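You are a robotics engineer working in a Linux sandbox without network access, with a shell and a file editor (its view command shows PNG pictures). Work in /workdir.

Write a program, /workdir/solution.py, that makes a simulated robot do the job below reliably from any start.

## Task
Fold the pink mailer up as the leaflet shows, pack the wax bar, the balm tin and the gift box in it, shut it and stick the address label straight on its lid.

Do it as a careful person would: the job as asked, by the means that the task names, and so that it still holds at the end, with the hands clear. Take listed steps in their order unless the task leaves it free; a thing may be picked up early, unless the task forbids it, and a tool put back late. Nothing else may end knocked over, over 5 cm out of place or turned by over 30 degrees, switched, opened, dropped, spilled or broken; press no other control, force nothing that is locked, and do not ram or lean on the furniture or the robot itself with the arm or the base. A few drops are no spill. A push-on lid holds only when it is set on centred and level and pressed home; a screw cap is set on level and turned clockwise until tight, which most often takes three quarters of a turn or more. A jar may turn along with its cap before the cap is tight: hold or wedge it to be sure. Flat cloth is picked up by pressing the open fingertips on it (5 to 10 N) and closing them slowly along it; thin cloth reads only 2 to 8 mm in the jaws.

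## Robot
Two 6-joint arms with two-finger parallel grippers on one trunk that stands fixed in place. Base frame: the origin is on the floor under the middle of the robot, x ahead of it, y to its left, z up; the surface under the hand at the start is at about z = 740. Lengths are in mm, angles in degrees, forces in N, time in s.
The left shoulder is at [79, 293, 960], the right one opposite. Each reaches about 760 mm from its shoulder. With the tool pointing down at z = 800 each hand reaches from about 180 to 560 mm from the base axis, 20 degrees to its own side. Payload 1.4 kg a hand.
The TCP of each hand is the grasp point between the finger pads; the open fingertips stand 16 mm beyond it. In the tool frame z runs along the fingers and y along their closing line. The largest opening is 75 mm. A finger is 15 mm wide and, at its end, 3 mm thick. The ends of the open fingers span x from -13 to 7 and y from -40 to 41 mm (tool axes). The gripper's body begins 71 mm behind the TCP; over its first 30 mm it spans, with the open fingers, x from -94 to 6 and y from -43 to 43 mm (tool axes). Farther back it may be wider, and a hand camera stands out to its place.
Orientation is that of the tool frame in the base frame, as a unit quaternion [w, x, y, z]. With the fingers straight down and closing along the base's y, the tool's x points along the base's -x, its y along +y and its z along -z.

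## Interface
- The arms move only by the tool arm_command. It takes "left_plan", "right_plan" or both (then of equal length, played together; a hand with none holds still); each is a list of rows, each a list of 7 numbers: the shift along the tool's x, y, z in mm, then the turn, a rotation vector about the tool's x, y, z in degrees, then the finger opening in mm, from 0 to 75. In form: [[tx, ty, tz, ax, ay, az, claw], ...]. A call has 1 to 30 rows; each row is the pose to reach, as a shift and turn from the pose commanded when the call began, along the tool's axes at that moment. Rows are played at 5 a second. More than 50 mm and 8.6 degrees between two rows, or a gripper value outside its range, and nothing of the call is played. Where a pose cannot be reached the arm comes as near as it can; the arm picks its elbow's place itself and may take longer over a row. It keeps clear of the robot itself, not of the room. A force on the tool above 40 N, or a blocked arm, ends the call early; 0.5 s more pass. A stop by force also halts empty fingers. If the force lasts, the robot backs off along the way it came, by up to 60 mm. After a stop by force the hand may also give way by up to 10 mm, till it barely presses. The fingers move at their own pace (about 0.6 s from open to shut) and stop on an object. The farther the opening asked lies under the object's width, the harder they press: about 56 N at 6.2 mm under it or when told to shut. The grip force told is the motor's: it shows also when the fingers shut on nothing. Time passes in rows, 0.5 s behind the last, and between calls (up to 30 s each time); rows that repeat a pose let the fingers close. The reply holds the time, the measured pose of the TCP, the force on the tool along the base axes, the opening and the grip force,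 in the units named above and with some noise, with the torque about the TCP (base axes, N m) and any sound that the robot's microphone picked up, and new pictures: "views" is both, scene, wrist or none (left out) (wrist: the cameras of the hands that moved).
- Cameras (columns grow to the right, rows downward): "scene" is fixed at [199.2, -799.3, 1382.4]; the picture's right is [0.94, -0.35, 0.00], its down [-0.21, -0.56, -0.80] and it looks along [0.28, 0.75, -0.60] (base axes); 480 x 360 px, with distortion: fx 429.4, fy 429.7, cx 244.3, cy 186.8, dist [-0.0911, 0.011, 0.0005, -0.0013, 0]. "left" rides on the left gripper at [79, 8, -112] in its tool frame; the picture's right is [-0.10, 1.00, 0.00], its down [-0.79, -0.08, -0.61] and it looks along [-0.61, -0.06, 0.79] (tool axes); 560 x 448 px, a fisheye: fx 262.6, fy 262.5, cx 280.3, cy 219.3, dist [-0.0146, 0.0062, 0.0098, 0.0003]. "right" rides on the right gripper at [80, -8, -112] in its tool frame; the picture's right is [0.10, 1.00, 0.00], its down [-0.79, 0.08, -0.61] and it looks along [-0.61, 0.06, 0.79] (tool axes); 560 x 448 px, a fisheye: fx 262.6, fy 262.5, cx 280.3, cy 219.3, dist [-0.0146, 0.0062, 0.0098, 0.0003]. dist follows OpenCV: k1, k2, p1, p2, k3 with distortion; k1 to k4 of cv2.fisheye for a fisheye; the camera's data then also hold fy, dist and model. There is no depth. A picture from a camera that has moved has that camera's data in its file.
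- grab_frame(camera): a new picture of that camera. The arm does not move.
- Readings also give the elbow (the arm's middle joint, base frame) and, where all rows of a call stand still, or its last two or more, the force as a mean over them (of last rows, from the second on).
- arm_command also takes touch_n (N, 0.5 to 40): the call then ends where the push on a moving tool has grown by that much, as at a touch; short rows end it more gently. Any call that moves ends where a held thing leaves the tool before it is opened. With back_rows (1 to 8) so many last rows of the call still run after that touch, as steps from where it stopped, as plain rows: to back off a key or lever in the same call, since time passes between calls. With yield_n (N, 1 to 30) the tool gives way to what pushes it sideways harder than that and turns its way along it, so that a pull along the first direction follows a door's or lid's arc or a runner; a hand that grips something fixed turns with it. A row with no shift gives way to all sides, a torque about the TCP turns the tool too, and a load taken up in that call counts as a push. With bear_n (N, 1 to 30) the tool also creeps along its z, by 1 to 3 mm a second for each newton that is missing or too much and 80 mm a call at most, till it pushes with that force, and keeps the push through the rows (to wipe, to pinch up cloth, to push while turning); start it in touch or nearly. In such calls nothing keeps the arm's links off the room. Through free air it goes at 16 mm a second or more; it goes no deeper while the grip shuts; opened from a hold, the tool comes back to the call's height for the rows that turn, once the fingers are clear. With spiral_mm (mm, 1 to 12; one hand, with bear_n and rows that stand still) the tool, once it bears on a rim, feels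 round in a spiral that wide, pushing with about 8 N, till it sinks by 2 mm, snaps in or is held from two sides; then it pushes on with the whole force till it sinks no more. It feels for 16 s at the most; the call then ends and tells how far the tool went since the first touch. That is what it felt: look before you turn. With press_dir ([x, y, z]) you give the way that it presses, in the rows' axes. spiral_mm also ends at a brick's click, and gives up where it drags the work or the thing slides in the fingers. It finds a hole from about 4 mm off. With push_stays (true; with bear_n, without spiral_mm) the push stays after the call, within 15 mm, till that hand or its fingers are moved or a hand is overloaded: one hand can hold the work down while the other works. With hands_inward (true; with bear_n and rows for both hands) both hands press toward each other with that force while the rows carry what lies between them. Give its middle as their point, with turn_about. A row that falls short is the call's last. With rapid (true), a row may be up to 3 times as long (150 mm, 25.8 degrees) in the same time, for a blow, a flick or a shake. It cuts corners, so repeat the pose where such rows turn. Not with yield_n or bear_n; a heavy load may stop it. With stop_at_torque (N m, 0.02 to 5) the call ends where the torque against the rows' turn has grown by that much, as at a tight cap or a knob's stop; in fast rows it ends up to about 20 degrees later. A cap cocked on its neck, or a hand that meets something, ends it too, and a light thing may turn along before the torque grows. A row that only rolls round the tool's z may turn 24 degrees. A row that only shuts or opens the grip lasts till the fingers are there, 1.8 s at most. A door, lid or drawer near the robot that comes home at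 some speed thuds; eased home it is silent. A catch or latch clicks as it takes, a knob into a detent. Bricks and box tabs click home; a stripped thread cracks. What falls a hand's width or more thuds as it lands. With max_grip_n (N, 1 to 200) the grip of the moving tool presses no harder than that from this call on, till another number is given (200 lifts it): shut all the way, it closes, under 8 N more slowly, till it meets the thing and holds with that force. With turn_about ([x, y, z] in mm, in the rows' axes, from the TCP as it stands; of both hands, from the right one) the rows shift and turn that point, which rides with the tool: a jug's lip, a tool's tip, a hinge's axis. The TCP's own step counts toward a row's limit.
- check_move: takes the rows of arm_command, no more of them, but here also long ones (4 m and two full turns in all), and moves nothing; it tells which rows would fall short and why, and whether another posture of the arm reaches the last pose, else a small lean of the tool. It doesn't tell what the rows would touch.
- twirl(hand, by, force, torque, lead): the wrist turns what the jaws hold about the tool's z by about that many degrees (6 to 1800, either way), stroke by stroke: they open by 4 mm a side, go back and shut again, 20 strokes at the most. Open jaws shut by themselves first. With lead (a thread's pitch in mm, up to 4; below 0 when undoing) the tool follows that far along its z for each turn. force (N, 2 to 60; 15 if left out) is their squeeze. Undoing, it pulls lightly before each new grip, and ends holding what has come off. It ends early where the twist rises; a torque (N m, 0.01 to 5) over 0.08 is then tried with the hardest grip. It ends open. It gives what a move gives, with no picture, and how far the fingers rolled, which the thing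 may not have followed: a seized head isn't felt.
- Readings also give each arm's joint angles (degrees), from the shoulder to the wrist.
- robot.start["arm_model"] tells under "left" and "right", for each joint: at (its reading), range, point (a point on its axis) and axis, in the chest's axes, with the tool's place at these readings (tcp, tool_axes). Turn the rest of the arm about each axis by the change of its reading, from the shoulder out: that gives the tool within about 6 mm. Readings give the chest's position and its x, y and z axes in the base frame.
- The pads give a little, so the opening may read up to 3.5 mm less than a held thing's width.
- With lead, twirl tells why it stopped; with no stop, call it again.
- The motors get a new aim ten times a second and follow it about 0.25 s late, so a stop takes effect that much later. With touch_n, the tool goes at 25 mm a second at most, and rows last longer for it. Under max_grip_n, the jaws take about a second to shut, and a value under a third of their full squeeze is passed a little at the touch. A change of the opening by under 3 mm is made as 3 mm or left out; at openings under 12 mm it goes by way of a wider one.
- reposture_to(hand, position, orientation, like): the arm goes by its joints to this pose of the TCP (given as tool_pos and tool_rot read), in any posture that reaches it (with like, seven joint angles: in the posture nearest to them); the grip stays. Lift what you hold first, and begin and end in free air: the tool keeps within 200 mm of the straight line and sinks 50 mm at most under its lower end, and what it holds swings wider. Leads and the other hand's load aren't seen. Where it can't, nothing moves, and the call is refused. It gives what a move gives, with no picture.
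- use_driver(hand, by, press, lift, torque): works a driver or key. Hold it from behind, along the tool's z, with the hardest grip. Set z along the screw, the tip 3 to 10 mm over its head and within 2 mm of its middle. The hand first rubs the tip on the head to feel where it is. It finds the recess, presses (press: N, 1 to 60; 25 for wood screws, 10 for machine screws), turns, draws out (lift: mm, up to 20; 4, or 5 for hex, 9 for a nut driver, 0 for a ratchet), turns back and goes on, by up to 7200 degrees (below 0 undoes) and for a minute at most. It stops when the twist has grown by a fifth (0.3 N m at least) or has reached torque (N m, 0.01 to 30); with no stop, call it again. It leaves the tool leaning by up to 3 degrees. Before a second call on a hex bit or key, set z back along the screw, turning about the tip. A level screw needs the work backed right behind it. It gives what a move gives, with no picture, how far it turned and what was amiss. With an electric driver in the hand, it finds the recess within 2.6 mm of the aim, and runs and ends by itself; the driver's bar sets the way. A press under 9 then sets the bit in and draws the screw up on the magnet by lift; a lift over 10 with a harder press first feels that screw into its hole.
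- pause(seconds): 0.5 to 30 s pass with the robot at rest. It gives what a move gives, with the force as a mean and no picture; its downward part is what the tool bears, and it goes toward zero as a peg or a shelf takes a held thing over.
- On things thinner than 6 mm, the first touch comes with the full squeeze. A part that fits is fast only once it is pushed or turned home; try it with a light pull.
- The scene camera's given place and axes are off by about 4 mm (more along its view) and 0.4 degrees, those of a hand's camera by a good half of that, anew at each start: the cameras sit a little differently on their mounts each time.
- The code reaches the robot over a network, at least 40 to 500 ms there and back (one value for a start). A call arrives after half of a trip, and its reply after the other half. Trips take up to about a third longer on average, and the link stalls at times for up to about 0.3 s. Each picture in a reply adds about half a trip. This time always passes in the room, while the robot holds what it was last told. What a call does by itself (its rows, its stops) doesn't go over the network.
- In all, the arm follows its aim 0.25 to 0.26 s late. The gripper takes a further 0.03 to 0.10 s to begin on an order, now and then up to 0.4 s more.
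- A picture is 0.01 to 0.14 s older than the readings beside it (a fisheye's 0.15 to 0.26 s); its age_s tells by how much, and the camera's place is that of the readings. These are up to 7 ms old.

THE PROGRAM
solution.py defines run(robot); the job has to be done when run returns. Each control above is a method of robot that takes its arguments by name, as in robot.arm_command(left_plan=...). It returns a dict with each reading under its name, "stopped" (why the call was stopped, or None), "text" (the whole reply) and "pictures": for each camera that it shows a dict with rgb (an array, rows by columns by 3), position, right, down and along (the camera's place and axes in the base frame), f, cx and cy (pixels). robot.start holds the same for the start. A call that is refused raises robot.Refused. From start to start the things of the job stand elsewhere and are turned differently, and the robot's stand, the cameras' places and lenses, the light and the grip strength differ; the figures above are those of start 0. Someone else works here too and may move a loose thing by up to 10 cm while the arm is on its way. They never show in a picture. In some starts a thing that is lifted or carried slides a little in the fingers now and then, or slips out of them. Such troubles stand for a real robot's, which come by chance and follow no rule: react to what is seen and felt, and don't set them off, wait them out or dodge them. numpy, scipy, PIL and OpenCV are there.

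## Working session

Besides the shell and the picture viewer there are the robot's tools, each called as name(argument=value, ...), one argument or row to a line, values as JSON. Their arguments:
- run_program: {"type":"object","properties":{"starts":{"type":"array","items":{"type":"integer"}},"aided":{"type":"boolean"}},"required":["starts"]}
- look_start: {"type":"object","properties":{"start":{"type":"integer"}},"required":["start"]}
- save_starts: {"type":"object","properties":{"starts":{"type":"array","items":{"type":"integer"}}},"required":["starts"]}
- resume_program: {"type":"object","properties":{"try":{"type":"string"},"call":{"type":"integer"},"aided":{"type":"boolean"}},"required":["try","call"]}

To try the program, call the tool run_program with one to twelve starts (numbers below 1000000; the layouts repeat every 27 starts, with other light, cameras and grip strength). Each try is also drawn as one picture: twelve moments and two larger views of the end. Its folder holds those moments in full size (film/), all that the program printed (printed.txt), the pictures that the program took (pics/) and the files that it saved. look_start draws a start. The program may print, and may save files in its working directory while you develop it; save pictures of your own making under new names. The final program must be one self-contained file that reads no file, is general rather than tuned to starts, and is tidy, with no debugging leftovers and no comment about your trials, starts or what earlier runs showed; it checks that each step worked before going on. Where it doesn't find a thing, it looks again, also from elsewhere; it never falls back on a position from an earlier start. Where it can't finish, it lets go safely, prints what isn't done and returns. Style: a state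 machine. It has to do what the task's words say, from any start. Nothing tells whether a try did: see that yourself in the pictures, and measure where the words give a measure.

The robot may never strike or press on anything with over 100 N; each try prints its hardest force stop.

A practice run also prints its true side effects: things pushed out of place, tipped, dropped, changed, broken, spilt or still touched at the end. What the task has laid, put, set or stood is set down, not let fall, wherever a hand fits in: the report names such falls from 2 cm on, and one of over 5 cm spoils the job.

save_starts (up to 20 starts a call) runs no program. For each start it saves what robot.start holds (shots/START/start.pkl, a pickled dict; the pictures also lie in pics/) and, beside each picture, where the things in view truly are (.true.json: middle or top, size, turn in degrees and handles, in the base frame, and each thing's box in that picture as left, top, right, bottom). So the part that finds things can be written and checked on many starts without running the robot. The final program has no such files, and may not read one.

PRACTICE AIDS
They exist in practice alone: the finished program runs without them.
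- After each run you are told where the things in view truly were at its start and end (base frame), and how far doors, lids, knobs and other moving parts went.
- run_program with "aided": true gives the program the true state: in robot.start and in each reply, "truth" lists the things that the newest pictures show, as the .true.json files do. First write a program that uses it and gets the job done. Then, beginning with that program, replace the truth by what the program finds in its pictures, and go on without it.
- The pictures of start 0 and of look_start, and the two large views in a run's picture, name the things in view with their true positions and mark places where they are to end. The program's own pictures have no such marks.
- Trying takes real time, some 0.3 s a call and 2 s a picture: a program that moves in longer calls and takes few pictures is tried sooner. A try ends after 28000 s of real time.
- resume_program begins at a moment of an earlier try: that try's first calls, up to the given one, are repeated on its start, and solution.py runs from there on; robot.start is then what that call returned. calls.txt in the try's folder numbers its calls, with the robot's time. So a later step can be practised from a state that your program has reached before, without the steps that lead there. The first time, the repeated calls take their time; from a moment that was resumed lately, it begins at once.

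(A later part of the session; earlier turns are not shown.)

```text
start 6024: the program ran to its end; ended at 1416 s after 578 calls; force stops 0; side effects: none; picture: runs/163_start6024/film.png
truly, at the start (base frame, mm): pink mailer middle [412.0, -94.0, 741.0], turned -110.0 degrees; wax bar middle [451.0, 249.0, 753.0], turned -87.0 degrees; pink mailer inside top [416.0, -95.0, 743.0], turned -110.0 degrees; balm tin middle [363.0, 240.0, 753.0], turned -76.0 degrees; gift box middle [538.0, 258.0, 753.0], turned -80.0 degrees; address label middle [419.0, -426.0, 815.0], turned -83.0 degrees; pink mailer right front ear middle [290.0, -172.0, 741.0], turned to -0.0 degrees (shut 90.0, open 0.0); pink mailer front wall middle [328.0, -64.0, 741.0], turned to 0.0 degrees (shut 90.0, open 0.0); pink mailer right outer wall middle [369.0, -212.0, 741.0], turned to -0.0 degrees (shut 90.0, open 0.0); pink mailer right wall top middle [357.0, -246.0, 741.0], turned to 0.0 degrees (shut 90.0, open 0.0); pink mailer right inner wall middle [345.0, -279.0, 741.0], turned to 0.0 degrees (shut 90.0, open 0.0); pink mailer right back ear middle [455.0, -231.0, 741.0], turned to 0.0 degrees (shut 90.0, open 0.0); pink mailer left front ear middle [368.0, 44.0, 741.0], turned to -0.0 degrees (shut 90.0, open 0.0); pink mailer back wall middle [496.0, -124.0, 741.0], turned to -0.0 degrees (shut 90.0, open 0.0); pink mailer left outer wall middle [454.0, 25.0, 741.0], turned to -0.0 degrees (shut 90.0, open 0.0); pink mailer left wall top middle [467.0, 59.0, 741.0], turned to 0.0 degrees (shut 90.0, open 0.0)
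truly, at the end (base frame, mm): address label middle [421.0, -35.0, 806.0], turned -93.0 degrees; pink mailer left wall top middle [424.0, 82.0, 807.0], turned to 89.4 degrees (shut 90.0, open 0.0); pink mailer right wall top middle [418.0, -98.0, 807.0], turned to 89.3 degrees (shut 90.0, open 0.0); pink mailer left lid wing middle [425.0, 74.0, 780.0], turned to 89.7 degrees (shut 90.0, open 0.0); pink mailer left outer wall middle [424.0, 85.0, 774.0], turned to 89.6 degrees (shut 90.0, open 0.0); pink mailer left inner wall middle [424.0, 78.0, 775.0], turned to 90.0 degrees (shut 90.0, open 0.0); pink mailer right outer wall middle [418.0, -102.0, 774.0], turned to 89.6 degrees (shut 90.0, open 0.0); pink mailer right lid wing middle [420.0, -91.0, 780.0], turned to 89.1 degrees (shut 90.0, open 0.0); pink mailer right inner wall middle [418.0, -95.0, 775.0], turned to 90.0 degrees (shut 90.0, open 0.0); pink mailer lid middle [421.0, -8.0, 804.0], turned to 91.3 degrees (shut 90.0, open 0.0); order tray middle [451.0, 249.0, 744.0], turned -84.0 degrees; pink mailer front wall middle [364.0, -6.0, 774.0], turned to 89.3 degrees (shut 90.0, open 0.0); label feeder middle [457.0, -422.0, 777.0], turned -83.0 degrees
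truly, parts that move: pink mailer right front ear turns from 90 (shut) to 0 (open) degrees: -0 at the start, -27.9 to 142.2 on the way, 89.5 at the end; pink mailer front wall turns from 90 (shut) to 0 (open) degrees: 0 at the start, 0 to 147 on the way, 89.3 at the end; pink mailer right outer wall turns from 90 (shut) to 0 (open) degrees: -0 at the start, -0 to 95.4 on the way, 89.6 at the end; pink mailer right wall top turns from 90 (shut) to 0 (open) degrees: 0 at the start, 0 to 98.7 on the way, 89.3 at the end; pink mailer right inner wall turns from 90 (shut) to 0 (open) degrees: 0 at the start, 0 to 101.5 on the way, 90 at the end; pink mailer right back ear turns from 90 (shut) to 0 (open) degrees: 0 at the start, 0 to 143.6 on the way, 89.5 at the end; pink mailer left front ear turns from 90 (shut) to 0 (open) degrees: -0 at the start, -27.9 to 151.1 on the way, 89.5 at the end; pink mailer back wall turns from 90 (shut) to 0 (open) degrees: -0 at the start, -0 to 91.2 on the way, 91.1 at the end
Trouble while packing: the wax bar has been moved.

start 6025: the program ran to its end; ended at 908 s after 381 calls; force stops 0; side effects: none; picture: runs/163_start6025/film.png
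truly, at the start (base frame, mm): pink mailer middle [452.0, -150.0, 741.0], turned -86.0 degrees; wax bar middle [523.0, 169.0, 753.0], turned -98.0 degrees; pink mailer inside top [456.0, -150.0, 743.0], turned -86.0 degrees; balm tin middle [436.0, 177.0, 753.0], turned -87.0 degrees; gift box middle [611.0, 162.0, 753.0], turned -91.0 degrees; address label middle [502.0, -453.0, 815.0], turned -115.0 degrees; pink mailer front wall middle [364.0, -156.0, 741.0], turned to 0.0 degrees (shut 90.0, open 0.0); pink mailer right front ear middle [372.0, -271.0, 741.0], turned to -0.0 degrees (shut 90.0, open 0.0); pink mailer left front ear middle [358.0, -41.0, 741.0], turned to -0.0 degrees (shut 90.0, open 0.0); pink mailer right outer wall middle [460.0, -276.0, 741.0], turned to -0.0 degrees (shut 90.0, open 0.0); pink mailer left outer wall middle [444.0, -25.0, 741.0], turned to -0.0 degrees (shut 90.0, open 0.0); pink mailer right wall top middle [462.0, -312.0, 741.0], turned to 0.0 degrees (shut 90.0, open 0.0); pink mailer left wall top middle [442.0, 11.0, 741.0], turned to 0.0 degrees (shut 90.0, open 0.0); pink mailer right inner wall middle [464.0, -347.0, 741.0], turned to 0.0 degrees (shut 90.0, open 0.0); pink mailer back wall middle [541.0, -145.0, 741.0], turned to -0.0 degrees (shut 90.0, open 0.0); pink mailer left inner wall middle [440.0, 46.0, 741.0], turned to 0.0 degrees (shut 90.0, open 0.0)
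truly, at the end (base frame, mm): pink mailer middle [412.0, -12.0, 773.0], turned -88.0 degrees; wax bar middle [523.0, 169.0, 753.0], turned -98.0 degrees; balm tin middle [436.0, 177.0, 753.0], turned -87.0 degrees; gift box middle [611.0, 162.0, 753.0], turned -91.0 degrees; address label middle [502.0, -453.0, 815.0], turned -115.0 degrees; pink mailer left inner wall middle [448.0, 154.0, 835.0], turned to 1.2 degrees (shut 90.0, open 0.0); pink mailer left front ear middle [396.0, 79.0, 825.0], turned to 86.5 degrees (shut 90.0, open 0.0); pink mailer left wall top middle [435.0, 130.0, 813.0], turned to 1.1 degrees (shut 90.0, open 0.0); pink mailer left outer wall middle [421.0, 104.0, 792.0], turned to 45.6 degrees (shut 90.0, open 0.0); pink mailer front wall middle [376.0, -14.0, 834.0], turned to 76.0 degrees (shut 90.0, open 0.0); pink mailer left back ear middle [484.0, 86.0, 769.0], turned to 74.8 degrees (shut 90.0, open 0.0); pink mailer right inner wall middle [455.0, -182.0, 830.0], turned to 1.2 degrees (shut 90.0, open 0.0); pink mailer right wall top middle [441.0, -157.0, 810.0], turned to 1.1 degrees (shut 90.0, open 0.0); pink mailer right front ear middle [402.0, -106.0, 825.0], turned to 82.2 degrees (shut 90.0, open 0.0); order tray middle [523.0, 169.0, 744.0], turned -95.0 degrees; pink mailer right outer wall middle [427.0, -130.0, 790.0], turned to 40.7 degrees (shut 90.0, open 0.0)
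truly, parts that move: pink mailer front wall turns from 90 (shut) to 0 (open) degrees: 0 at the start, 0 to 137.8 on the way, 76 at the end; pink mailer right front ear turns from 90 (shut) to 0 (open) degrees: -0 at the start, -6 to 141 on the way, 82.2 at the end; pink mailer left front ear turns from 90 (shut) to 0 (open) degrees: -0 at the start, -6 to 148.4 on the way, 86.5 at the end; pink mailer right outer wall turns from 90 (shut) to 0 (open) degrees: -0 at the start, -0 to 95.6 on the way, 40.7 at the end; pink mailer left outer wall turns from 90 (shut) to 0 (open) degrees: -0 at the start, -0.1 to 95.7 on the way, 45.6 at the end; pink mailer right wall top turns from 90 (shut) to 0 (open) degrees: 0 at the start, 0 to 5.5 on the way, 1.1 at the end; pink mailer left wall top turns from 90 (shut) to 0 (open) degrees: 0 at the start, 0 to 5.5 on the way, 1.1 at the end; pink mailer right inner wall turns from 90 (shut) to 0 (open) degrees: 0 at the start, 0 to 4.5 on the way, 1.2 at the end
Trouble while raising the front wall: the front has slipped off the finger.
Trouble while raising the front wall: the front has slipped off the finger.
Trouble while standing the walls upright: the front stands at 81 degrees.
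Trouble while standing the walls upright: the front stands at 81 degrees.
Trouble while standing the walls upright: the front stands at 81 degrees.
Trouble while standing the walls upright: the front stands at 80 degrees.
Trouble while standing the walls upright: the front stands at 80 degrees.
Not done: standing the walls upright, and the steps after it.

start 6026: the program ran to its end; ended at 1352 s after 539 calls; force stops 1, the hardest at 40 N; side effects: none; picture: runs/163_start6026/film.png
truly, at the start (base frame, mm): pink mailer middle [426.0, -121.0, 741.0], turned -109.0 degrees; wax bar middle [521.0, 218.0, 753.0], turned -119.0 degrees; pink mailer inside top [430.0, -123.0, 743.0], turned -109.0 degrees; balm tin middle [442.0, 256.0, 753.0], turned -108.0 degrees; gift box middle [601.0, 180.0, 753.0], turned -112.0 degrees; address label middle [473.0, -466.0, 815.0], turned -75.0 degrees; pink mailer right front ear middle [306.0, -203.0, 741.0], turned to -0.0 degrees (shut 90.0, open 0.0); pink mailer right outer wall middle [386.0, -241.0, 741.0], turned to -0.0 degrees (shut 90.0, open 0.0); pink mailer right wall top middle [375.0, -275.0, 741.0], turned to 0.0 degrees (shut 90.0, open 0.0); pink mailer front wall middle [342.0, -93.0, 741.0], turned to 0.0 degrees (shut 90.0, open 0.0); pink mailer right inner wall middle [363.0, -308.0, 741.0], turned to 0.0 degrees (shut 90.0, open 0.0); pink mailer right back ear middle [473.0, -258.0, 741.0], turned to 0.0 degrees (shut 90.0, open 0.0); pink mailer back wall middle [511.0, -150.0, 741.0], turned to -0.0 degrees (shut 90.0, open 0.0); pink mailer left front ear middle [379.0, 16.0, 741.0], turned to -0.0 degrees (shut 90.0, open 0.0); pink mailer left outer wall middle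 [466.0, -2.0, 741.0], turned to -0.0 degrees (shut 90.0, open 0.0); pink mailer right lid wing middle [560.0, -278.0, 741.0], turned to 0.0 degrees (shut 90.0, open 0.0)
truly, at the end (base frame, mm): address label middle [440.0, -37.0, 806.0], turned -74.0 degrees; pink mailer right wall top middle [457.0, -101.0, 807.0], turned to 89.6 degrees (shut 90.0, open 0.0); pink mailer left wall top middle [408.0, 73.0, 806.0], turned to 90.7 degrees (shut 90.0, open 0.0); pink mailer right lid wing middle [456.0, -93.0, 780.0], turned to 89.1 degrees (shut 90.0, open 0.0); pink mailer right outer wall middle [458.0, -104.0, 774.0], turned to 89.6 degrees (shut 90.0, open 0.0); pink mailer left lid wing middle [411.0, 66.0, 780.0], turned to 89.1 degrees (shut 90.0, open 0.0); pink mailer left outer wall middle [407.0, 76.0, 774.0], turned to 89.6 degrees (shut 90.0, open 0.0); pink mailer right inner wall middle [456.0, -97.0, 775.0], turned to 89.8 degrees (shut 90.0, open 0.0); pink mailer left inner wall middle [409.0, 69.0, 774.0], turned to 88.6 degrees (shut 90.0, open 0.0); pink mailer lid middle [433.0, -14.0, 804.0], turned to 91.3 degrees (shut 90.0, open 0.0); pink mailer front wall middle [378.0, -29.0, 774.0], turned to 89.3 degrees (shut 90.0, open 0.0); pink mailer back wall middle [486.0, 1.0, 774.0], turned to 91.1 degrees (shut 90.0, open 0.0); order tray middle [521.0, 218.0, 744.0], turned -116.0 degrees; label feeder middle [510.0, -456.0, 777.0], turned -75.0 degrees; mailer leaflet middle [868.0, -148.0, 873.0], turned -103.0 degrees
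truly, parts that move: pink mailer right front ear turns from 90 (shut) to 0 (open) degrees: -0 at the start, -29.6 to 142 on the way, 89.5 at the end; pink mailer right outer wall turns from 90 (shut) to 0 (open) degrees: -0 at the start, -0 to 95 on the way, 89.6 at the end; pink mailer right wall top turns from 90 (shut) to 0 (open) degrees: 0 at the start, 0 to 98.5 on the way, 89.6 at the end; pink mailer front wall turns from 90 (shut) to 0 (open) degrees: 0 at the start, 0 to 147.6 on the way, 89.3 at the end; pink mailer right inner wall turns from 90 (shut) to 0 (open) degrees: 0 at the start, 0 to 99 on the way, 89.8 at the end; pink mailer right back ear turns from 90 (shut) to 0 (open) degrees: 0 at the start, 0 to 143.7 on the way, 89.5 at the end; pink mailer back wall turns from 90 (shut) to 0 (open) degrees: -0 at the start, -0 to 91.2 on the way, 91.1 at the end; pink mailer left front ear turns from 90 (shut) to 0 (open) degrees: -0 at the start, -29.6 to 129.6 on the way, 89.5 at the end
Trouble while packing: the balm tin has been moved.

start 6034: the program ran to its end; ended at 1265 s after 510 calls; force stops 0; side effects: none; picture: runs/163_start6034/film.png
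truly, at the start (base frame, mm): pink mailer middle [380.0, -39.0, 741.0], turned -100.0 degrees; wax bar middle [434.0, 320.0, 753.0], turned -90.0 degrees; pink mailer inside top [384.0, -39.0, 743.0], turned -100.0 degrees; balm tin middle [346.0, 316.0, 753.0], turned -79.0 degrees; gift box middle [522.0, 325.0, 753.0], turned -83.0 degrees; address label middle [439.0, -390.0, 815.0], turned -100.0 degrees; pink mailer front wall middle [293.0, -23.0, 741.0], turned to 0.0 degrees (shut 90.0, open 0.0); pink mailer right front ear middle [273.0, -136.0, 741.0], turned to -0.0 degrees (shut 90.0, open 0.0); pink mailer right outer wall middle [358.0, -163.0, 741.0], turned to -0.0 degrees (shut 90.0, open 0.0); pink mailer right wall top middle [351.0, -198.0, 741.0], turned to 0.0 degrees (shut 90.0, open 0.0); pink mailer back wall middle [468.0, -55.0, 741.0], turned to -0.0 degrees (shut 90.0, open 0.0); pink mailer right back ear middle [446.0, -168.0, 741.0], turned to 0.0 degrees (shut 90.0, open 0.0); pink mailer right inner wall middle [345.0, -233.0, 741.0], turned to 0.0 degrees (shut 90.0, open 0.0); pink mailer left front ear middle [315.0, 90.0, 741.0], turned to -0.0 degrees (shut 90.0, open 0.0); pink mailer left outer wall middle [403.0, 85.0, 741.0], turned to -0.0 degrees (shut 90.0, open 0.0); pink mailer left back ear middle [487.0, 59.0, 741.0], turned to 0.0 degrees (shut 90.0, open 0.0)
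truly, at the end (base frame, mm): address label middle [424.0, -26.0, 806.0], turned -90.0 degrees; pink mailer left wall top middle [422.0, 90.0, 806.0], turned to 91.2 degrees (shut 90.0, open 0.0); pink mailer right wall top middle [422.0, -90.0, 807.0], turned to 89.0 degrees (shut 90.0, open 0.0); pink mailer left lid wing middle [423.0, 82.0, 780.0], turned to 89.1 degrees (shut 90.0, open 0.0); pink mailer left outer wall middle [422.0, 93.0, 774.0], turned to 89.6 degrees (shut 90.0, open 0.0); pink mailer left inner wall middle [422.0, 86.0, 774.0], turned to 88.1 degrees (shut 90.0, open 0.0); pink mailer right outer wall middle [422.0, -94.0, 774.0], turned to 89.6 degrees (shut 90.0, open 0.0); pink mailer right lid wing middle [423.0, -83.0, 780.0], turned to 89.1 degrees (shut 90.0, open 0.0); pink mailer right inner wall middle [422.0, -87.0, 775.0], turned to 90.4 degrees (shut 90.0, open 0.0); pink mailer lid middle [422.0, 0.0, 804.0], turned to 91.3 degrees (shut 90.0, open 0.0); pink mailer front wall middle [365.0, 0.0, 774.0], turned to 89.3 degrees (shut 90.0, open 0.0); order tray middle [434.0, 320.0, 744.0], turned -87.0 degrees; label feeder middle [476.0, -396.0, 777.0], turned -100.0 degrees
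truly, parts that move: pink mailer front wall turns from 90 (shut) to 0 (open) degrees: 0 at the start, 0 to 147.2 on the way, 89.3 at the end; pink mailer right front ear turns from 90 (shut) to 0 (open) degrees: -0 at the start, -27.9 to 144.5 on the way, 89.5 at the end; pink mailer right outer wall turns from 90 (shut) to 0 (open) degrees: -0 at the start, -0 to 95.5 on the way, 89.6 at the end; pink mailer right wall top turns from 90 (shut) to 0 (open) degrees: 0 at the start, 0 to 98.3 on the way, 89 at the end; pink mailer back wall turns from 90 (shut) to 0 (open) degrees: -0 at the start, -0 to 91.2 on the way, 91.1 at the end; pink mailer right back ear turns from 90 (shut) to 0 (open) degrees: 0 at the start, 0 to 144.6 on the way, 89.5 at the end; pink mailer right inner wall turns from 90 (shut) to 0 (open) degrees: 0 at the start, 0 to 108.1 on the way, 90.4 at the end; pink mailer left front ear turns from 90 (shut) to 0 (open) degrees: -0 at the start, -27.9 to 151.3 on the way, 89.5 at the end

start 6037: the program ran to its end; ended at 1339 s after 575 calls; force stops 0; side effects: none; picture: runs/163_start6037/film.png
truly, at the start (base frame, mm): pink mailer middle [462.0, -56.0, 741.0], turned -70.0 degrees; wax bar middle [532.0, 314.0, 753.0], turned -95.0 degrees; pink mailer inside top [466.0, -55.0, 743.0], turned -70.0 degrees; balm tin middle [444.0, 316.0, 753.0], turned -84.0 degrees; gift box middle [620.0, 311.0, 753.0], turned -88.0 degrees; address label middle [535.0, -400.0, 815.0], turned -69.0 degrees; label feeder middle [570.0, -387.0, 777.0], turned -69.0 degrees; pink mailer right front ear middle [421.0, -195.0, 741.0], turned to -0.0 degrees (shut 90.0, open 0.0); pink mailer right inner wall middle [531.0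, -241.0, 741.0], turned to 0.0 degrees (shut 90.0, open 0.0); pink mailer right wall top middle [519.0, -208.0, 741.0], turned to 0.0 degrees (shut 90.0, open 0.0); order tray middle [532.0, 314.0, 744.0], turned -92.0 degrees; pink mailer right outer wall middle [506.0, -174.0, 741.0], turned to -0.0 degrees (shut 90.0, open 0.0); orange t-shirt middle [711.0, -569.0, 770.0], its own corners (two of the hem, then the upper outer ends) [[723.0, -601.0, 749.0], [729.0, -575.0, 741.0], [798.0, -511.0, 741.0], [612.0, -596.0, 742.0]], the middle of its top edge [695.0, -526.0, 742.0], 22% lying open
truly, at the end (base frame, mm): address label middle [430.0, 1.0, 806.0], turned -75.0 degrees; pink mailer left wall top middle [398.0, 109.0, 807.0], turned to 88.2 degrees (shut 90.0, open 0.0); pink mailer right wall top middle [443.0, -66.0, 807.0], turned to 89.4 degrees (shut 90.0, open 0.0); pink mailer left lid wing middle [402.0, 102.0, 780.0], turned to 89.1 degrees (shut 90.0, open 0.0); pink mailer left outer wall middle [397.0, 112.0, 774.0], turned to 89.6 degrees (shut 90.0, open 0.0); pink mailer right lid wing middle [443.0, -58.0, 780.0], turned to 89.2 degrees (shut 90.0, open 0.0); pink mailer right outer wall middle [444.0, -69.0, 774.0], turned to 89.6 degrees (shut 90.0, open 0.0); pink mailer left inner wall middle [399.0, 105.0, 775.0], turned to 91.2 degrees (shut 90.0, open 0.0); pink mailer right inner wall middle [442.0, -62.0, 775.0], turned to 90.0 degrees (shut 90.0, open 0.0); pink mailer lid middle [421.0, 22.0, 804.0], turned to 91.5 degrees (shut 90.0, open 0.0); pink mailer front wall middle [366.0, 8.0, 774.0], turned to 89.4 degrees (shut 90.0, open 0.0); order tray middle [532.0, 314.0, 744.0], turned -92.0 degrees; label feeder middle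 [570.0, -387.0, 777.0], turned -69.0 degrees
truly, parts that move: pink mailer right front ear turns from 90 (shut) to 0 (open) degrees: -0 at the start, -23.6 to 142.1 on the way, 89.5 at the end; pink mailer right inner wall turns from 90 (shut) to 0 (open) degrees: 0 at the start, 0 to 108.3 on the way, 90 at the end; pink mailer right wall top turns from 90 (shut) to 0 (open) degrees: 0 at the start, 0 to 98.6 on the way, 89.4 at the end; pink mailer right outer wall turns from 90 (shut) to 0 (open) degrees: -0 at the start, -0 to 95.4 on the way, 89.6 at the end; pink mailer front wall turns from 90 (shut) to 0 (open) degrees: 0 at the start, 0 to 145.1 on the way, 89.4 at the end; pink mailer left front ear turns from 90 (shut) to 0 (open) degrees: -0 at the start, -23.6 to 148.5 on the way, 89.5 at the end; pink mailer left outer wall turns from 90 (shut) to 0 (open) degrees: -0 at the start, -0 to 95.6 on the way, 89.6 at the end; pink mailer right back ear turns from 90 (shut) to 0 (open) degrees: 0 at the start, 0 to 143.1 on the way, 89.5 at the end

start 6041: the program ran to its end; ended at 1410 s after 629 calls; force stops 1, the hardest at 41 N; side effects: none; picture: runs/163_start6041/film.png
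truly, at the start (base frame, mm): pink mailer middle [387.0, 71.0, 741.0], turned -92.0 degrees; wax bar middle [432.0, 408.0, 753.0], turned -81.0 degrees; pink mailer inside top [391.0, 71.0, 743.0], turned -92.0 degrees; balm tin middle [346.0, 390.0, 753.0], turned -70.0 degrees; gift box middle [518.0, 426.0, 753.0], turned -74.0 degrees; address label middle [430.0, -255.0, 815.0], turned -113.0 degrees; pink mailer right front ear middle [295.0, -41.0, 741.0], turned to -0.0 degrees (shut 90.0, open 0.0); pink mailer front wall middle [298.0, 74.0, 741.0], turned to 0.0 degrees (shut 90.0, open 0.0); pink mailer right outer wall middle [382.0, -55.0, 741.0], turned to -0.0 degrees (shut 90.0, open 0.0); pink mailer right wall top middle [381.0, -91.0, 741.0], turned to 0.0 degrees (shut 90.0, open 0.0); pink mailer right inner wall middle [380.0, -126.0, 741.0], turned to 0.0 degrees (shut 90.0, open 0.0); pink mailer right back ear middle [470.0, -47.0, 741.0], turned to 0.0 degrees (shut 90.0, open 0.0); pink mailer left front ear middle [303.0, 189.0, 741.0], turned to -0.0 degrees (shut 90.0, open 0.0); pink mailer back wall middle [476.0, 68.0, 741.0], turned to -0.0 degrees (shut 90.0, open 0.0); pink mailer left outer wall middle [391.0, 197.0, 741.0], turned to -0.0 degrees (shut 90.0, open 0.0); order tray middle [432.0, 408.0, 744.0], turned -78.0 degrees
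truly, at the end (base frame, mm): address label middle [418.0, -4.0, 806.0], turned -93.0 degrees; pink mailer left wall top middle [417.0, 113.0, 807.0], turned to 88.9 degrees (shut 90.0, open 0.0); pink mailer right wall top middle [410.0, -67.0, 807.0], turned to 89.5 degrees (shut 90.0, open 0.0); pink mailer left lid wing middle [418.0, 105.0, 780.0], turned to 89.1 degrees (shut 90.0, open 0.0); pink mailer left outer wall middle [417.0, 116.0, 774.0], turned to 89.6 degrees (shut 90.0, open 0.0); pink mailer right lid wing middle [411.0, -60.0, 780.0], turned to 89.1 degrees (shut 90.0, open 0.0); pink mailer right outer wall middle [409.0, -71.0, 774.0], turned to 89.6 degrees (shut 90.0, open 0.0); pink mailer left inner wall middle [417.0, 109.0, 775.0], turned to 90.5 degrees (shut 90.0, open 0.0); pink mailer right inner wall middle [410.0, -64.0, 775.0], turned to 89.9 degrees (shut 90.0, open 0.0); pink mailer lid middle [414.0, 23.0, 804.0], turned to 91.4 degrees (shut 90.0, open 0.0); label feeder middle [466.0, -270.0, 777.0], turned -113.0 degrees; pink mailer front wall middle [356.0, 25.0, 774.0], turned to 89.4 degrees (shut 90.0, open 0.0); order tray middle [432.0, 408.0, 744.0], turned -78.0 degrees; orange t-shirt middle [611.0, -469.0, 770.0], its own corners (two of the hem, then the upper outer ends) [[623.0, -501.0, 749.0], [629.0, -475.0, 741.0], [698.0, -411.0, 741.0], [512.0, -496.0, 742.0]], the middle of its top edge [595.0, -426.0, 742.0], 22% lying open
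truly, parts that move: pink mailer right front ear turns from 90 (shut) to 0 (open) degrees: -0 at the start, -18.8 to 141.1 on the way, 89.5 at the end; pink mailer front wall turns from 90 (shut) to 0 (open) degrees: 0 at the start, 0 to 143.4 on the way, 89.4 at the end; pink mailer right outer wall turns from 90 (shut) to 0 (open) degrees: -0 at the start, -0 to 95.9 on the way, 89.6 at the end; pink mailer right wall top turns from 90 (shut) to 0 (open) degrees: 0 at the start, 0 to 98.6 on the way, 89.5 at the end; pink mailer right inner wall turns from 90 (shut) to 0 (open) degrees: 0 at the start, 0 to 110.7 on the way, 89.9 at the end; pink mailer right back ear turns from 90 (shut) to 0 (open) degrees: 0 at the start, 0 to 144 on the way, 89.5 at the end; pink mailer left front ear turns from 90 (shut) to 0 (open) degrees: -0 at the start, -18.8 to 141.3 on the way, 89.5 at the end; pink mailer back wall turns from 90 (shut) to 0 (open) degrees: -0 at the start, -0 to 91.2 on the way, 91 at the end
Trouble while packing: the arm was stopped: stopped in row 5 (left hand): the held thing left the tool; the commanded pose is now the measured one.
Trouble while packing: the arm was stopped: stopped in row 9 (left hand): the held thing left the tool; the commanded pose is now the measured one.

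start 6045: the program ran to its end; ended at 1221 s after 517 calls; force stops 0; side effects: none; picture: runs/163_start6045/film.png
truly, at the start (base frame, mm): pink mailer middle [388.0, -10.0, 741.0], turned -97.0 degrees; wax bar middle [474.0, 311.0, 753.0], turned -97.0 degrees; pink mailer inside top [392.0, -11.0, 743.0], turned -97.0 degrees; balm tin middle [386.0, 317.0, 753.0], turned -86.0 degrees; gift box middle [561.0, 306.0, 753.0], turned -90.0 degrees; address label middle [449.0, -345.0, 815.0], turned -88.0 degrees; pink mailer left inner wall middle [411.0, 185.0, 741.0], turned to 0.0 degrees (shut 90.0, open 0.0); pink mailer left wall top middle [407.0, 150.0, 741.0], turned to 0.0 degrees (shut 90.0, open 0.0); pink mailer left front ear middle [314.0, 114.0, 741.0], turned to -0.0 degrees (shut 90.0, open 0.0); pink mailer left outer wall middle [403.0, 115.0, 741.0], turned to -0.0 degrees (shut 90.0, open 0.0); pink mailer right front ear middle [288.0, -115.0, 741.0], turned to -0.0 degrees (shut 90.0, open 0.0); pink mailer front wall middle [300.0, 0.0, 741.0], turned to 0.0 degrees (shut 90.0, open 0.0); pink mailer right outer wall middle [373.0, -136.0, 741.0], turned to -0.0 degrees (shut 90.0, open 0.0); order tray middle [474.0, 311.0, 744.0], turned -94.0 degrees; pink mailer right wall top middle [369.0, -171.0, 741.0], turned to 0.0 degrees (shut 90.0, open 0.0); pink mailer left back ear middle [488.0, 94.0, 741.0], turned to 0.0 degrees (shut 90.0, open 0.0)
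truly, at the end (base frame, mm): address label middle [416.0, -14.0, 806.0], turned -91.0 degrees; pink mailer left wall top middle [415.0, 98.0, 806.0], turned to 90.8 degrees (shut 90.0, open 0.0); pink mailer right wall top middle [412.0, -82.0, 807.0], turned to 89.6 degrees (shut 90.0, open 0.0); pink mailer left lid wing middle [416.0, 90.0, 780.0], turned to 89.1 degrees (shut 90.0, open 0.0); pink mailer left outer wall middle [415.0, 101.0, 774.0], turned to 89.6 degrees (shut 90.0, open 0.0); pink mailer right lid wing middle [413.0, -75.0, 780.0], turned to 89.1 degrees (shut 90.0, open 0.0); pink mailer right outer wall middle [412.0, -86.0, 774.0], turned to 89.6 degrees (shut 90.0, open 0.0); pink mailer left inner wall middle [415.0, 94.0, 774.0], turned to 88.6 degrees (shut 90.0, open 0.0); pink mailer right inner wall middle [412.0, -79.0, 775.0], turned to 89.8 degrees (shut 90.0, open 0.0); pink mailer lid middle [414.0, 8.0, 804.0], turned to 91.3 degrees (shut 90.0, open 0.0); pink mailer front wall middle [357.0, 9.0, 774.0], turned to 89.3 degrees (shut 90.0, open 0.0); order tray middle [474.0, 311.0, 744.0], turned -94.0 degrees; label feeder middle [487.0, -344.0, 777.0], turned -88.0 degrees
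truly, parts that move: pink mailer left inner wall turns from 90 (shut) to 0 (open) degrees: 0 at the start, 0 to 109.5 on the way, 88.6 at the end; pink mailer left wall top turns from 90 (shut) to 0 (open) degrees: 0 at the start, 0 to 98.2 on the way, 90.8 at the end; pink mailer left front ear turns from 90 (shut) to 0 (open) degrees: -0 at the start, -27.9 to 146.3 on the way, 89.5 at the end; pink mailer left outer wall turns from 90 (shut) to 0 (open) degrees: -0 at the start, -0 to 95.2 on the way, 89.6 at the end; pink mailer right front ear turns from 90 (shut) to 0 (open) degrees: -0 at the start, -27.9 to 139.9 on the way, 89.5 at the end; pink mailer front wall turns from 90 (shut) to 0 (open) degrees: 0 at the start, 0 to 147 on the way, 89.3 at the end; pink mailer right outer wall turns from 90 (shut) to 0 (open) degrees: -0 at the start, -0 to 95.2 on the way, 89.6 at the end; pink mailer right wall top turns from 90 (shut) to 0 (open) degrees: 0 at the start, 0 to 98 on the way, 89.6 at the end

start 6046: the program ran to its end; ended at 1380 s after 526 calls; force stops 0; side effects: none; picture: runs/163_start6046/film.png
truly, at the start (base frame, mm): pink mailer middle [416.0, -2.0, 741.0], turned -96.0 degrees; wax bar middle [455.0, 336.0, 753.0], turned -116.0 degrees; pink mailer inside top [420.0, -3.0, 743.0], turned -96.0 degrees; balm tin middle [374.0, 371.0, 753.0], turned -105.0 degrees; gift box middle [536.0, 301.0, 753.0], turned -109.0 degrees; address label middle [476.0, -334.0, 815.0], turned -92.0 degrees; pink mailer left front ear middle [342.0, 122.0, 741.0], turned to -0.0 degrees (shut 90.0, open 0.0); pink mailer left inner wall middle [438.0, 194.0, 741.0], turned to 0.0 degrees (shut 90.0, open 0.0);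 pink mailer left wall top middle [434.0, 159.0, 741.0], turned to 0.0 degrees (shut 90.0, open 0.0); order tray middle [455.0, 336.0, 744.0], turned -113.0 degrees; label feeder middle [514.0, -335.0, 777.0], turned -92.0 degrees; pink mailer left outer wall middle [430.0, 123.0, 741.0], turned to -0.0 degrees (shut 90.0, open 0.0); pink mailer right inner wall middle [394.0, -198.0, 741.0], turned to 0.0 degrees (shut 90.0, open 0.0); pink mailer front wall middle [328.0, 8.0, 741.0], turned to 0.0 degrees (shut 90.0, open 0.0); pink mailer right wall top middle [398.0, -163.0, 741.0], turned to 0.0 degrees (shut 90.0, open 0.0); pink mailer left back ear middle [516.0, 102.0, 741.0], turned to 0.0 degrees (shut 90.0, open 0.0)
truly, at the end (base frame, mm): address label middle [421.0, -4.0, 806.0], turned -92.0 degrees; pink mailer right wall top middle [417.0, -70.0, 806.0], turned to 91.3 degrees (shut 90.0, open 0.0); pink mailer left wall top middle [428.0, 110.0, 806.0], turned to 91.3 degrees (shut 90.0, open 0.0); pink mailer right lid wing middle [419.0, -62.0, 780.0], turned to 89.9 degrees (shut 90.0, open 0.0); pink mailer right outer wall middle [417.0, -74.0, 774.0], turned to 89.6 degrees (shut 90.0, open 0.0); pink mailer left lid wing middle [428.0, 102.0, 780.0], turned to 89.1 degrees (shut 90.0, open 0.0); pink mailer left outer wall middle [428.0, 113.0, 774.0], turned to 89.6 degrees (shut 90.0, open 0.0); pink mailer right inner wall middle [417.0, -66.0, 774.0], turned to 88.1 degrees (shut 90.0, open 0.0); pink mailer left inner wall middle [427.0, 106.0, 774.0], turned to 88.1 degrees (shut 90.0, open 0.0); pink mailer lid middle [423.0, 20.0, 804.0], turned to 91.3 degrees (shut 90.0, open 0.0); pink mailer front wall middle [366.0, 23.0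, 774.0], turned to 89.3 degrees (shut 90.0, open 0.0); order tray middle [455.0, 336.0, 744.0], turned -113.0 degrees; label feeder middle [514.0, -335.0, 777.0], turned -92.0 degrees
truly, parts that move: pink mailer left front ear turns from 90 (shut) to 0 (open) degrees: -0 at the start, -25.2 to 146.4 on the way, 89.5 at the end; pink mailer left inner wall turns from 90 (shut) to 0 (open) degrees: 0 at the start, 0 to 110.1 on the way, 88.1 at the end; pink mailer left wall top turns from 90 (shut) to 0 (open) degrees: 0 at the start, 0 to 98 on the way, 91.3 at the end; pink mailer left outer wall turns from 90 (shut) to 0 (open) degrees: -0 at the start, -0 to 95.6 on the way, 89.6 at the end; pink mailer right inner wall turns from 90 (shut) to 0 (open) degrees: 0 at the start, 0 to 108.5 on the way, 88.1 at the end; pink mailer front wall turns from 90 (shut) to 0 (open) degrees: 0 at the start, 0 to 145.7 on the way, 89.3 at the end; pink mailer right wall top turns from 90 (shut) to 0 (open) degrees: 0 at the start, 0 to 98.1 on the way, 91.3 at the end; pink mailer left back ear turns from 90 (shut) to 0 (open) degrees: 0 at the start, 0 to 147.2 on the way, 89.5 at the end

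start 6047: the program ran to its end; ended at 1383 s after 544 calls; force stops 0; side effects: none; picture: runs/163_start6047/film.png
truly, at the start (base frame, mm): pink mailer middle [318.0, -86.0, 741.0], turned -78.0 degrees; wax bar middle [428.0, 274.0, 753.0], turned -109.0 degrees; pink mailer inside top [322.0, -85.0, 743.0], turned -78.0 degrees; balm tin middle [343.0, 298.0, 753.0], turned -98.0 degrees; gift box middle [513.0, 249.0, 753.0], turned -102.0 degrees; address label middle [425.0, -404.0, 815.0], turned -107.0 degrees; pink mailer front wall middle [232.0, -104.0, 741.0], turned to 0.0 degrees (shut 90.0, open 0.0); pink mailer right outer wall middle [344.0, -209.0, 741.0], turned to -0.0 degrees (shut 90.0, open 0.0); pink mailer back wall middle [406.0, -68.0, 741.0], turned to -0.0 degrees (shut 90.0, open 0.0); pink mailer right front ear middle [256.0, -217.0, 741.0], turned to -0.0 degrees (shut 90.0, open 0.0); pink mailer right back ear middle [428.0, -181.0, 741.0], turned to 0.0 degrees (shut 90.0, open 0.0); pink mailer right wall top middle [352.0, -244.0, 741.0], turned to 0.0 degrees (shut 90.0, open 0.0); pink mailer left inner wall middle [278.0, 107.0, 741.0], turned to 0.0 degrees (shut 90.0, open 0.0); pink mailer left wall top middle [285.0, 72.0, 741.0], turned to 0.0 degrees (shut 90.0, open 0.0); pink mailer left outer wall middle [293.0, 37.0, 741.0], turned to -0.0 degrees (shut 90.0, open 0.0); pink mailer left front ear middle [209.0, 8.0, 741.0], turned to -0.0 degrees (shut 90.0, open 0.0)
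truly, at the end (base frame, mm): address label middle [425.0, -28.0, 806.0], turned -94.0 degrees; pink mailer left wall top middle [428.0, 86.0, 807.0], turned to 89.9 degrees (shut 90.0, open 0.0); pink mailer right wall top middle [416.0, -94.0, 807.0], turned to 88.7 degrees (shut 90.0, open 0.0); pink mailer left lid wing middle [429.0, 78.0, 780.0], turned to 89.1 degrees (shut 90.0, open 0.0); pink mailer left outer wall middle [428.0, 90.0, 774.0], turned to 89.6 degrees (shut 90.0, open 0.0); pink mailer right lid wing middle [418.0, -86.0, 780.0], turned to 89.1 degrees (shut 90.0, open 0.0); pink mailer right outer wall middle [416.0, -97.0, 774.0], turned to 89.6 degrees (shut 90.0, open 0.0); pink mailer left inner wall middle [428.0, 82.0, 775.0], turned to 89.4 degrees (shut 90.0, open 0.0); pink mailer right inner wall middle [417.0, -90.0, 775.0], turned to 90.6 degrees (shut 90.0, open 0.0); pink mailer lid middle [422.0, -4.0, 804.0], turned to 91.3 degrees (shut 90.0, open 0.0); order tray middle [428.0, 274.0, 744.0], turned -106.0 degrees; pink mailer front wall middle [365.0, 0.0, 774.0], turned to 89.3 degrees (shut 90.0, open 0.0); label feeder middle [461.0, -415.0, 777.0], turned -107.0 degrees; mailer leaflet middle [775.0, -96.0, 873.0], turned -86.0 degrees
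truly, parts that move: pink mailer front wall turns from 90 (shut) to 0 (open) degrees: 0 at the start, 0 to 149.1 on the way, 89.3 at the end; pink mailer right outer wall turns from 90 (shut) to 0 (open) degrees: -0 at the start, -0 to 95.5 on the way, 89.6 at the end; pink mailer back wall turns from 90 (shut) to 0 (open) degrees: -0 at the start, -0 to 91.2 on the way, 91.1 at the end; pink mailer right front ear turns from 90 (shut) to 0 (open) degrees: -0 at the start, -36.2 to 144 on the way, 89.5 at the end; pink mailer right back ear turns from 90 (shut) to 0 (open) degrees: 0 at the start, 0 to 144.9 on the way, 89.5 at the end; pink mailer right wall top turns from 90 (shut) to 0 (open) degrees: 0 at the start, 0 to 98.4 on the way, 88.7 at the end; pink mailer left inner wall turns from 90 (shut) to 0 (open) degrees: 0 at the start, 0 to 104.4 on the way, 89.4 at the end; pink mailer left wall top turns from 90 (shut) to 0 (open) degrees: 0 at the start, 0 to 98.5 on the way, 89.9 at the end
```

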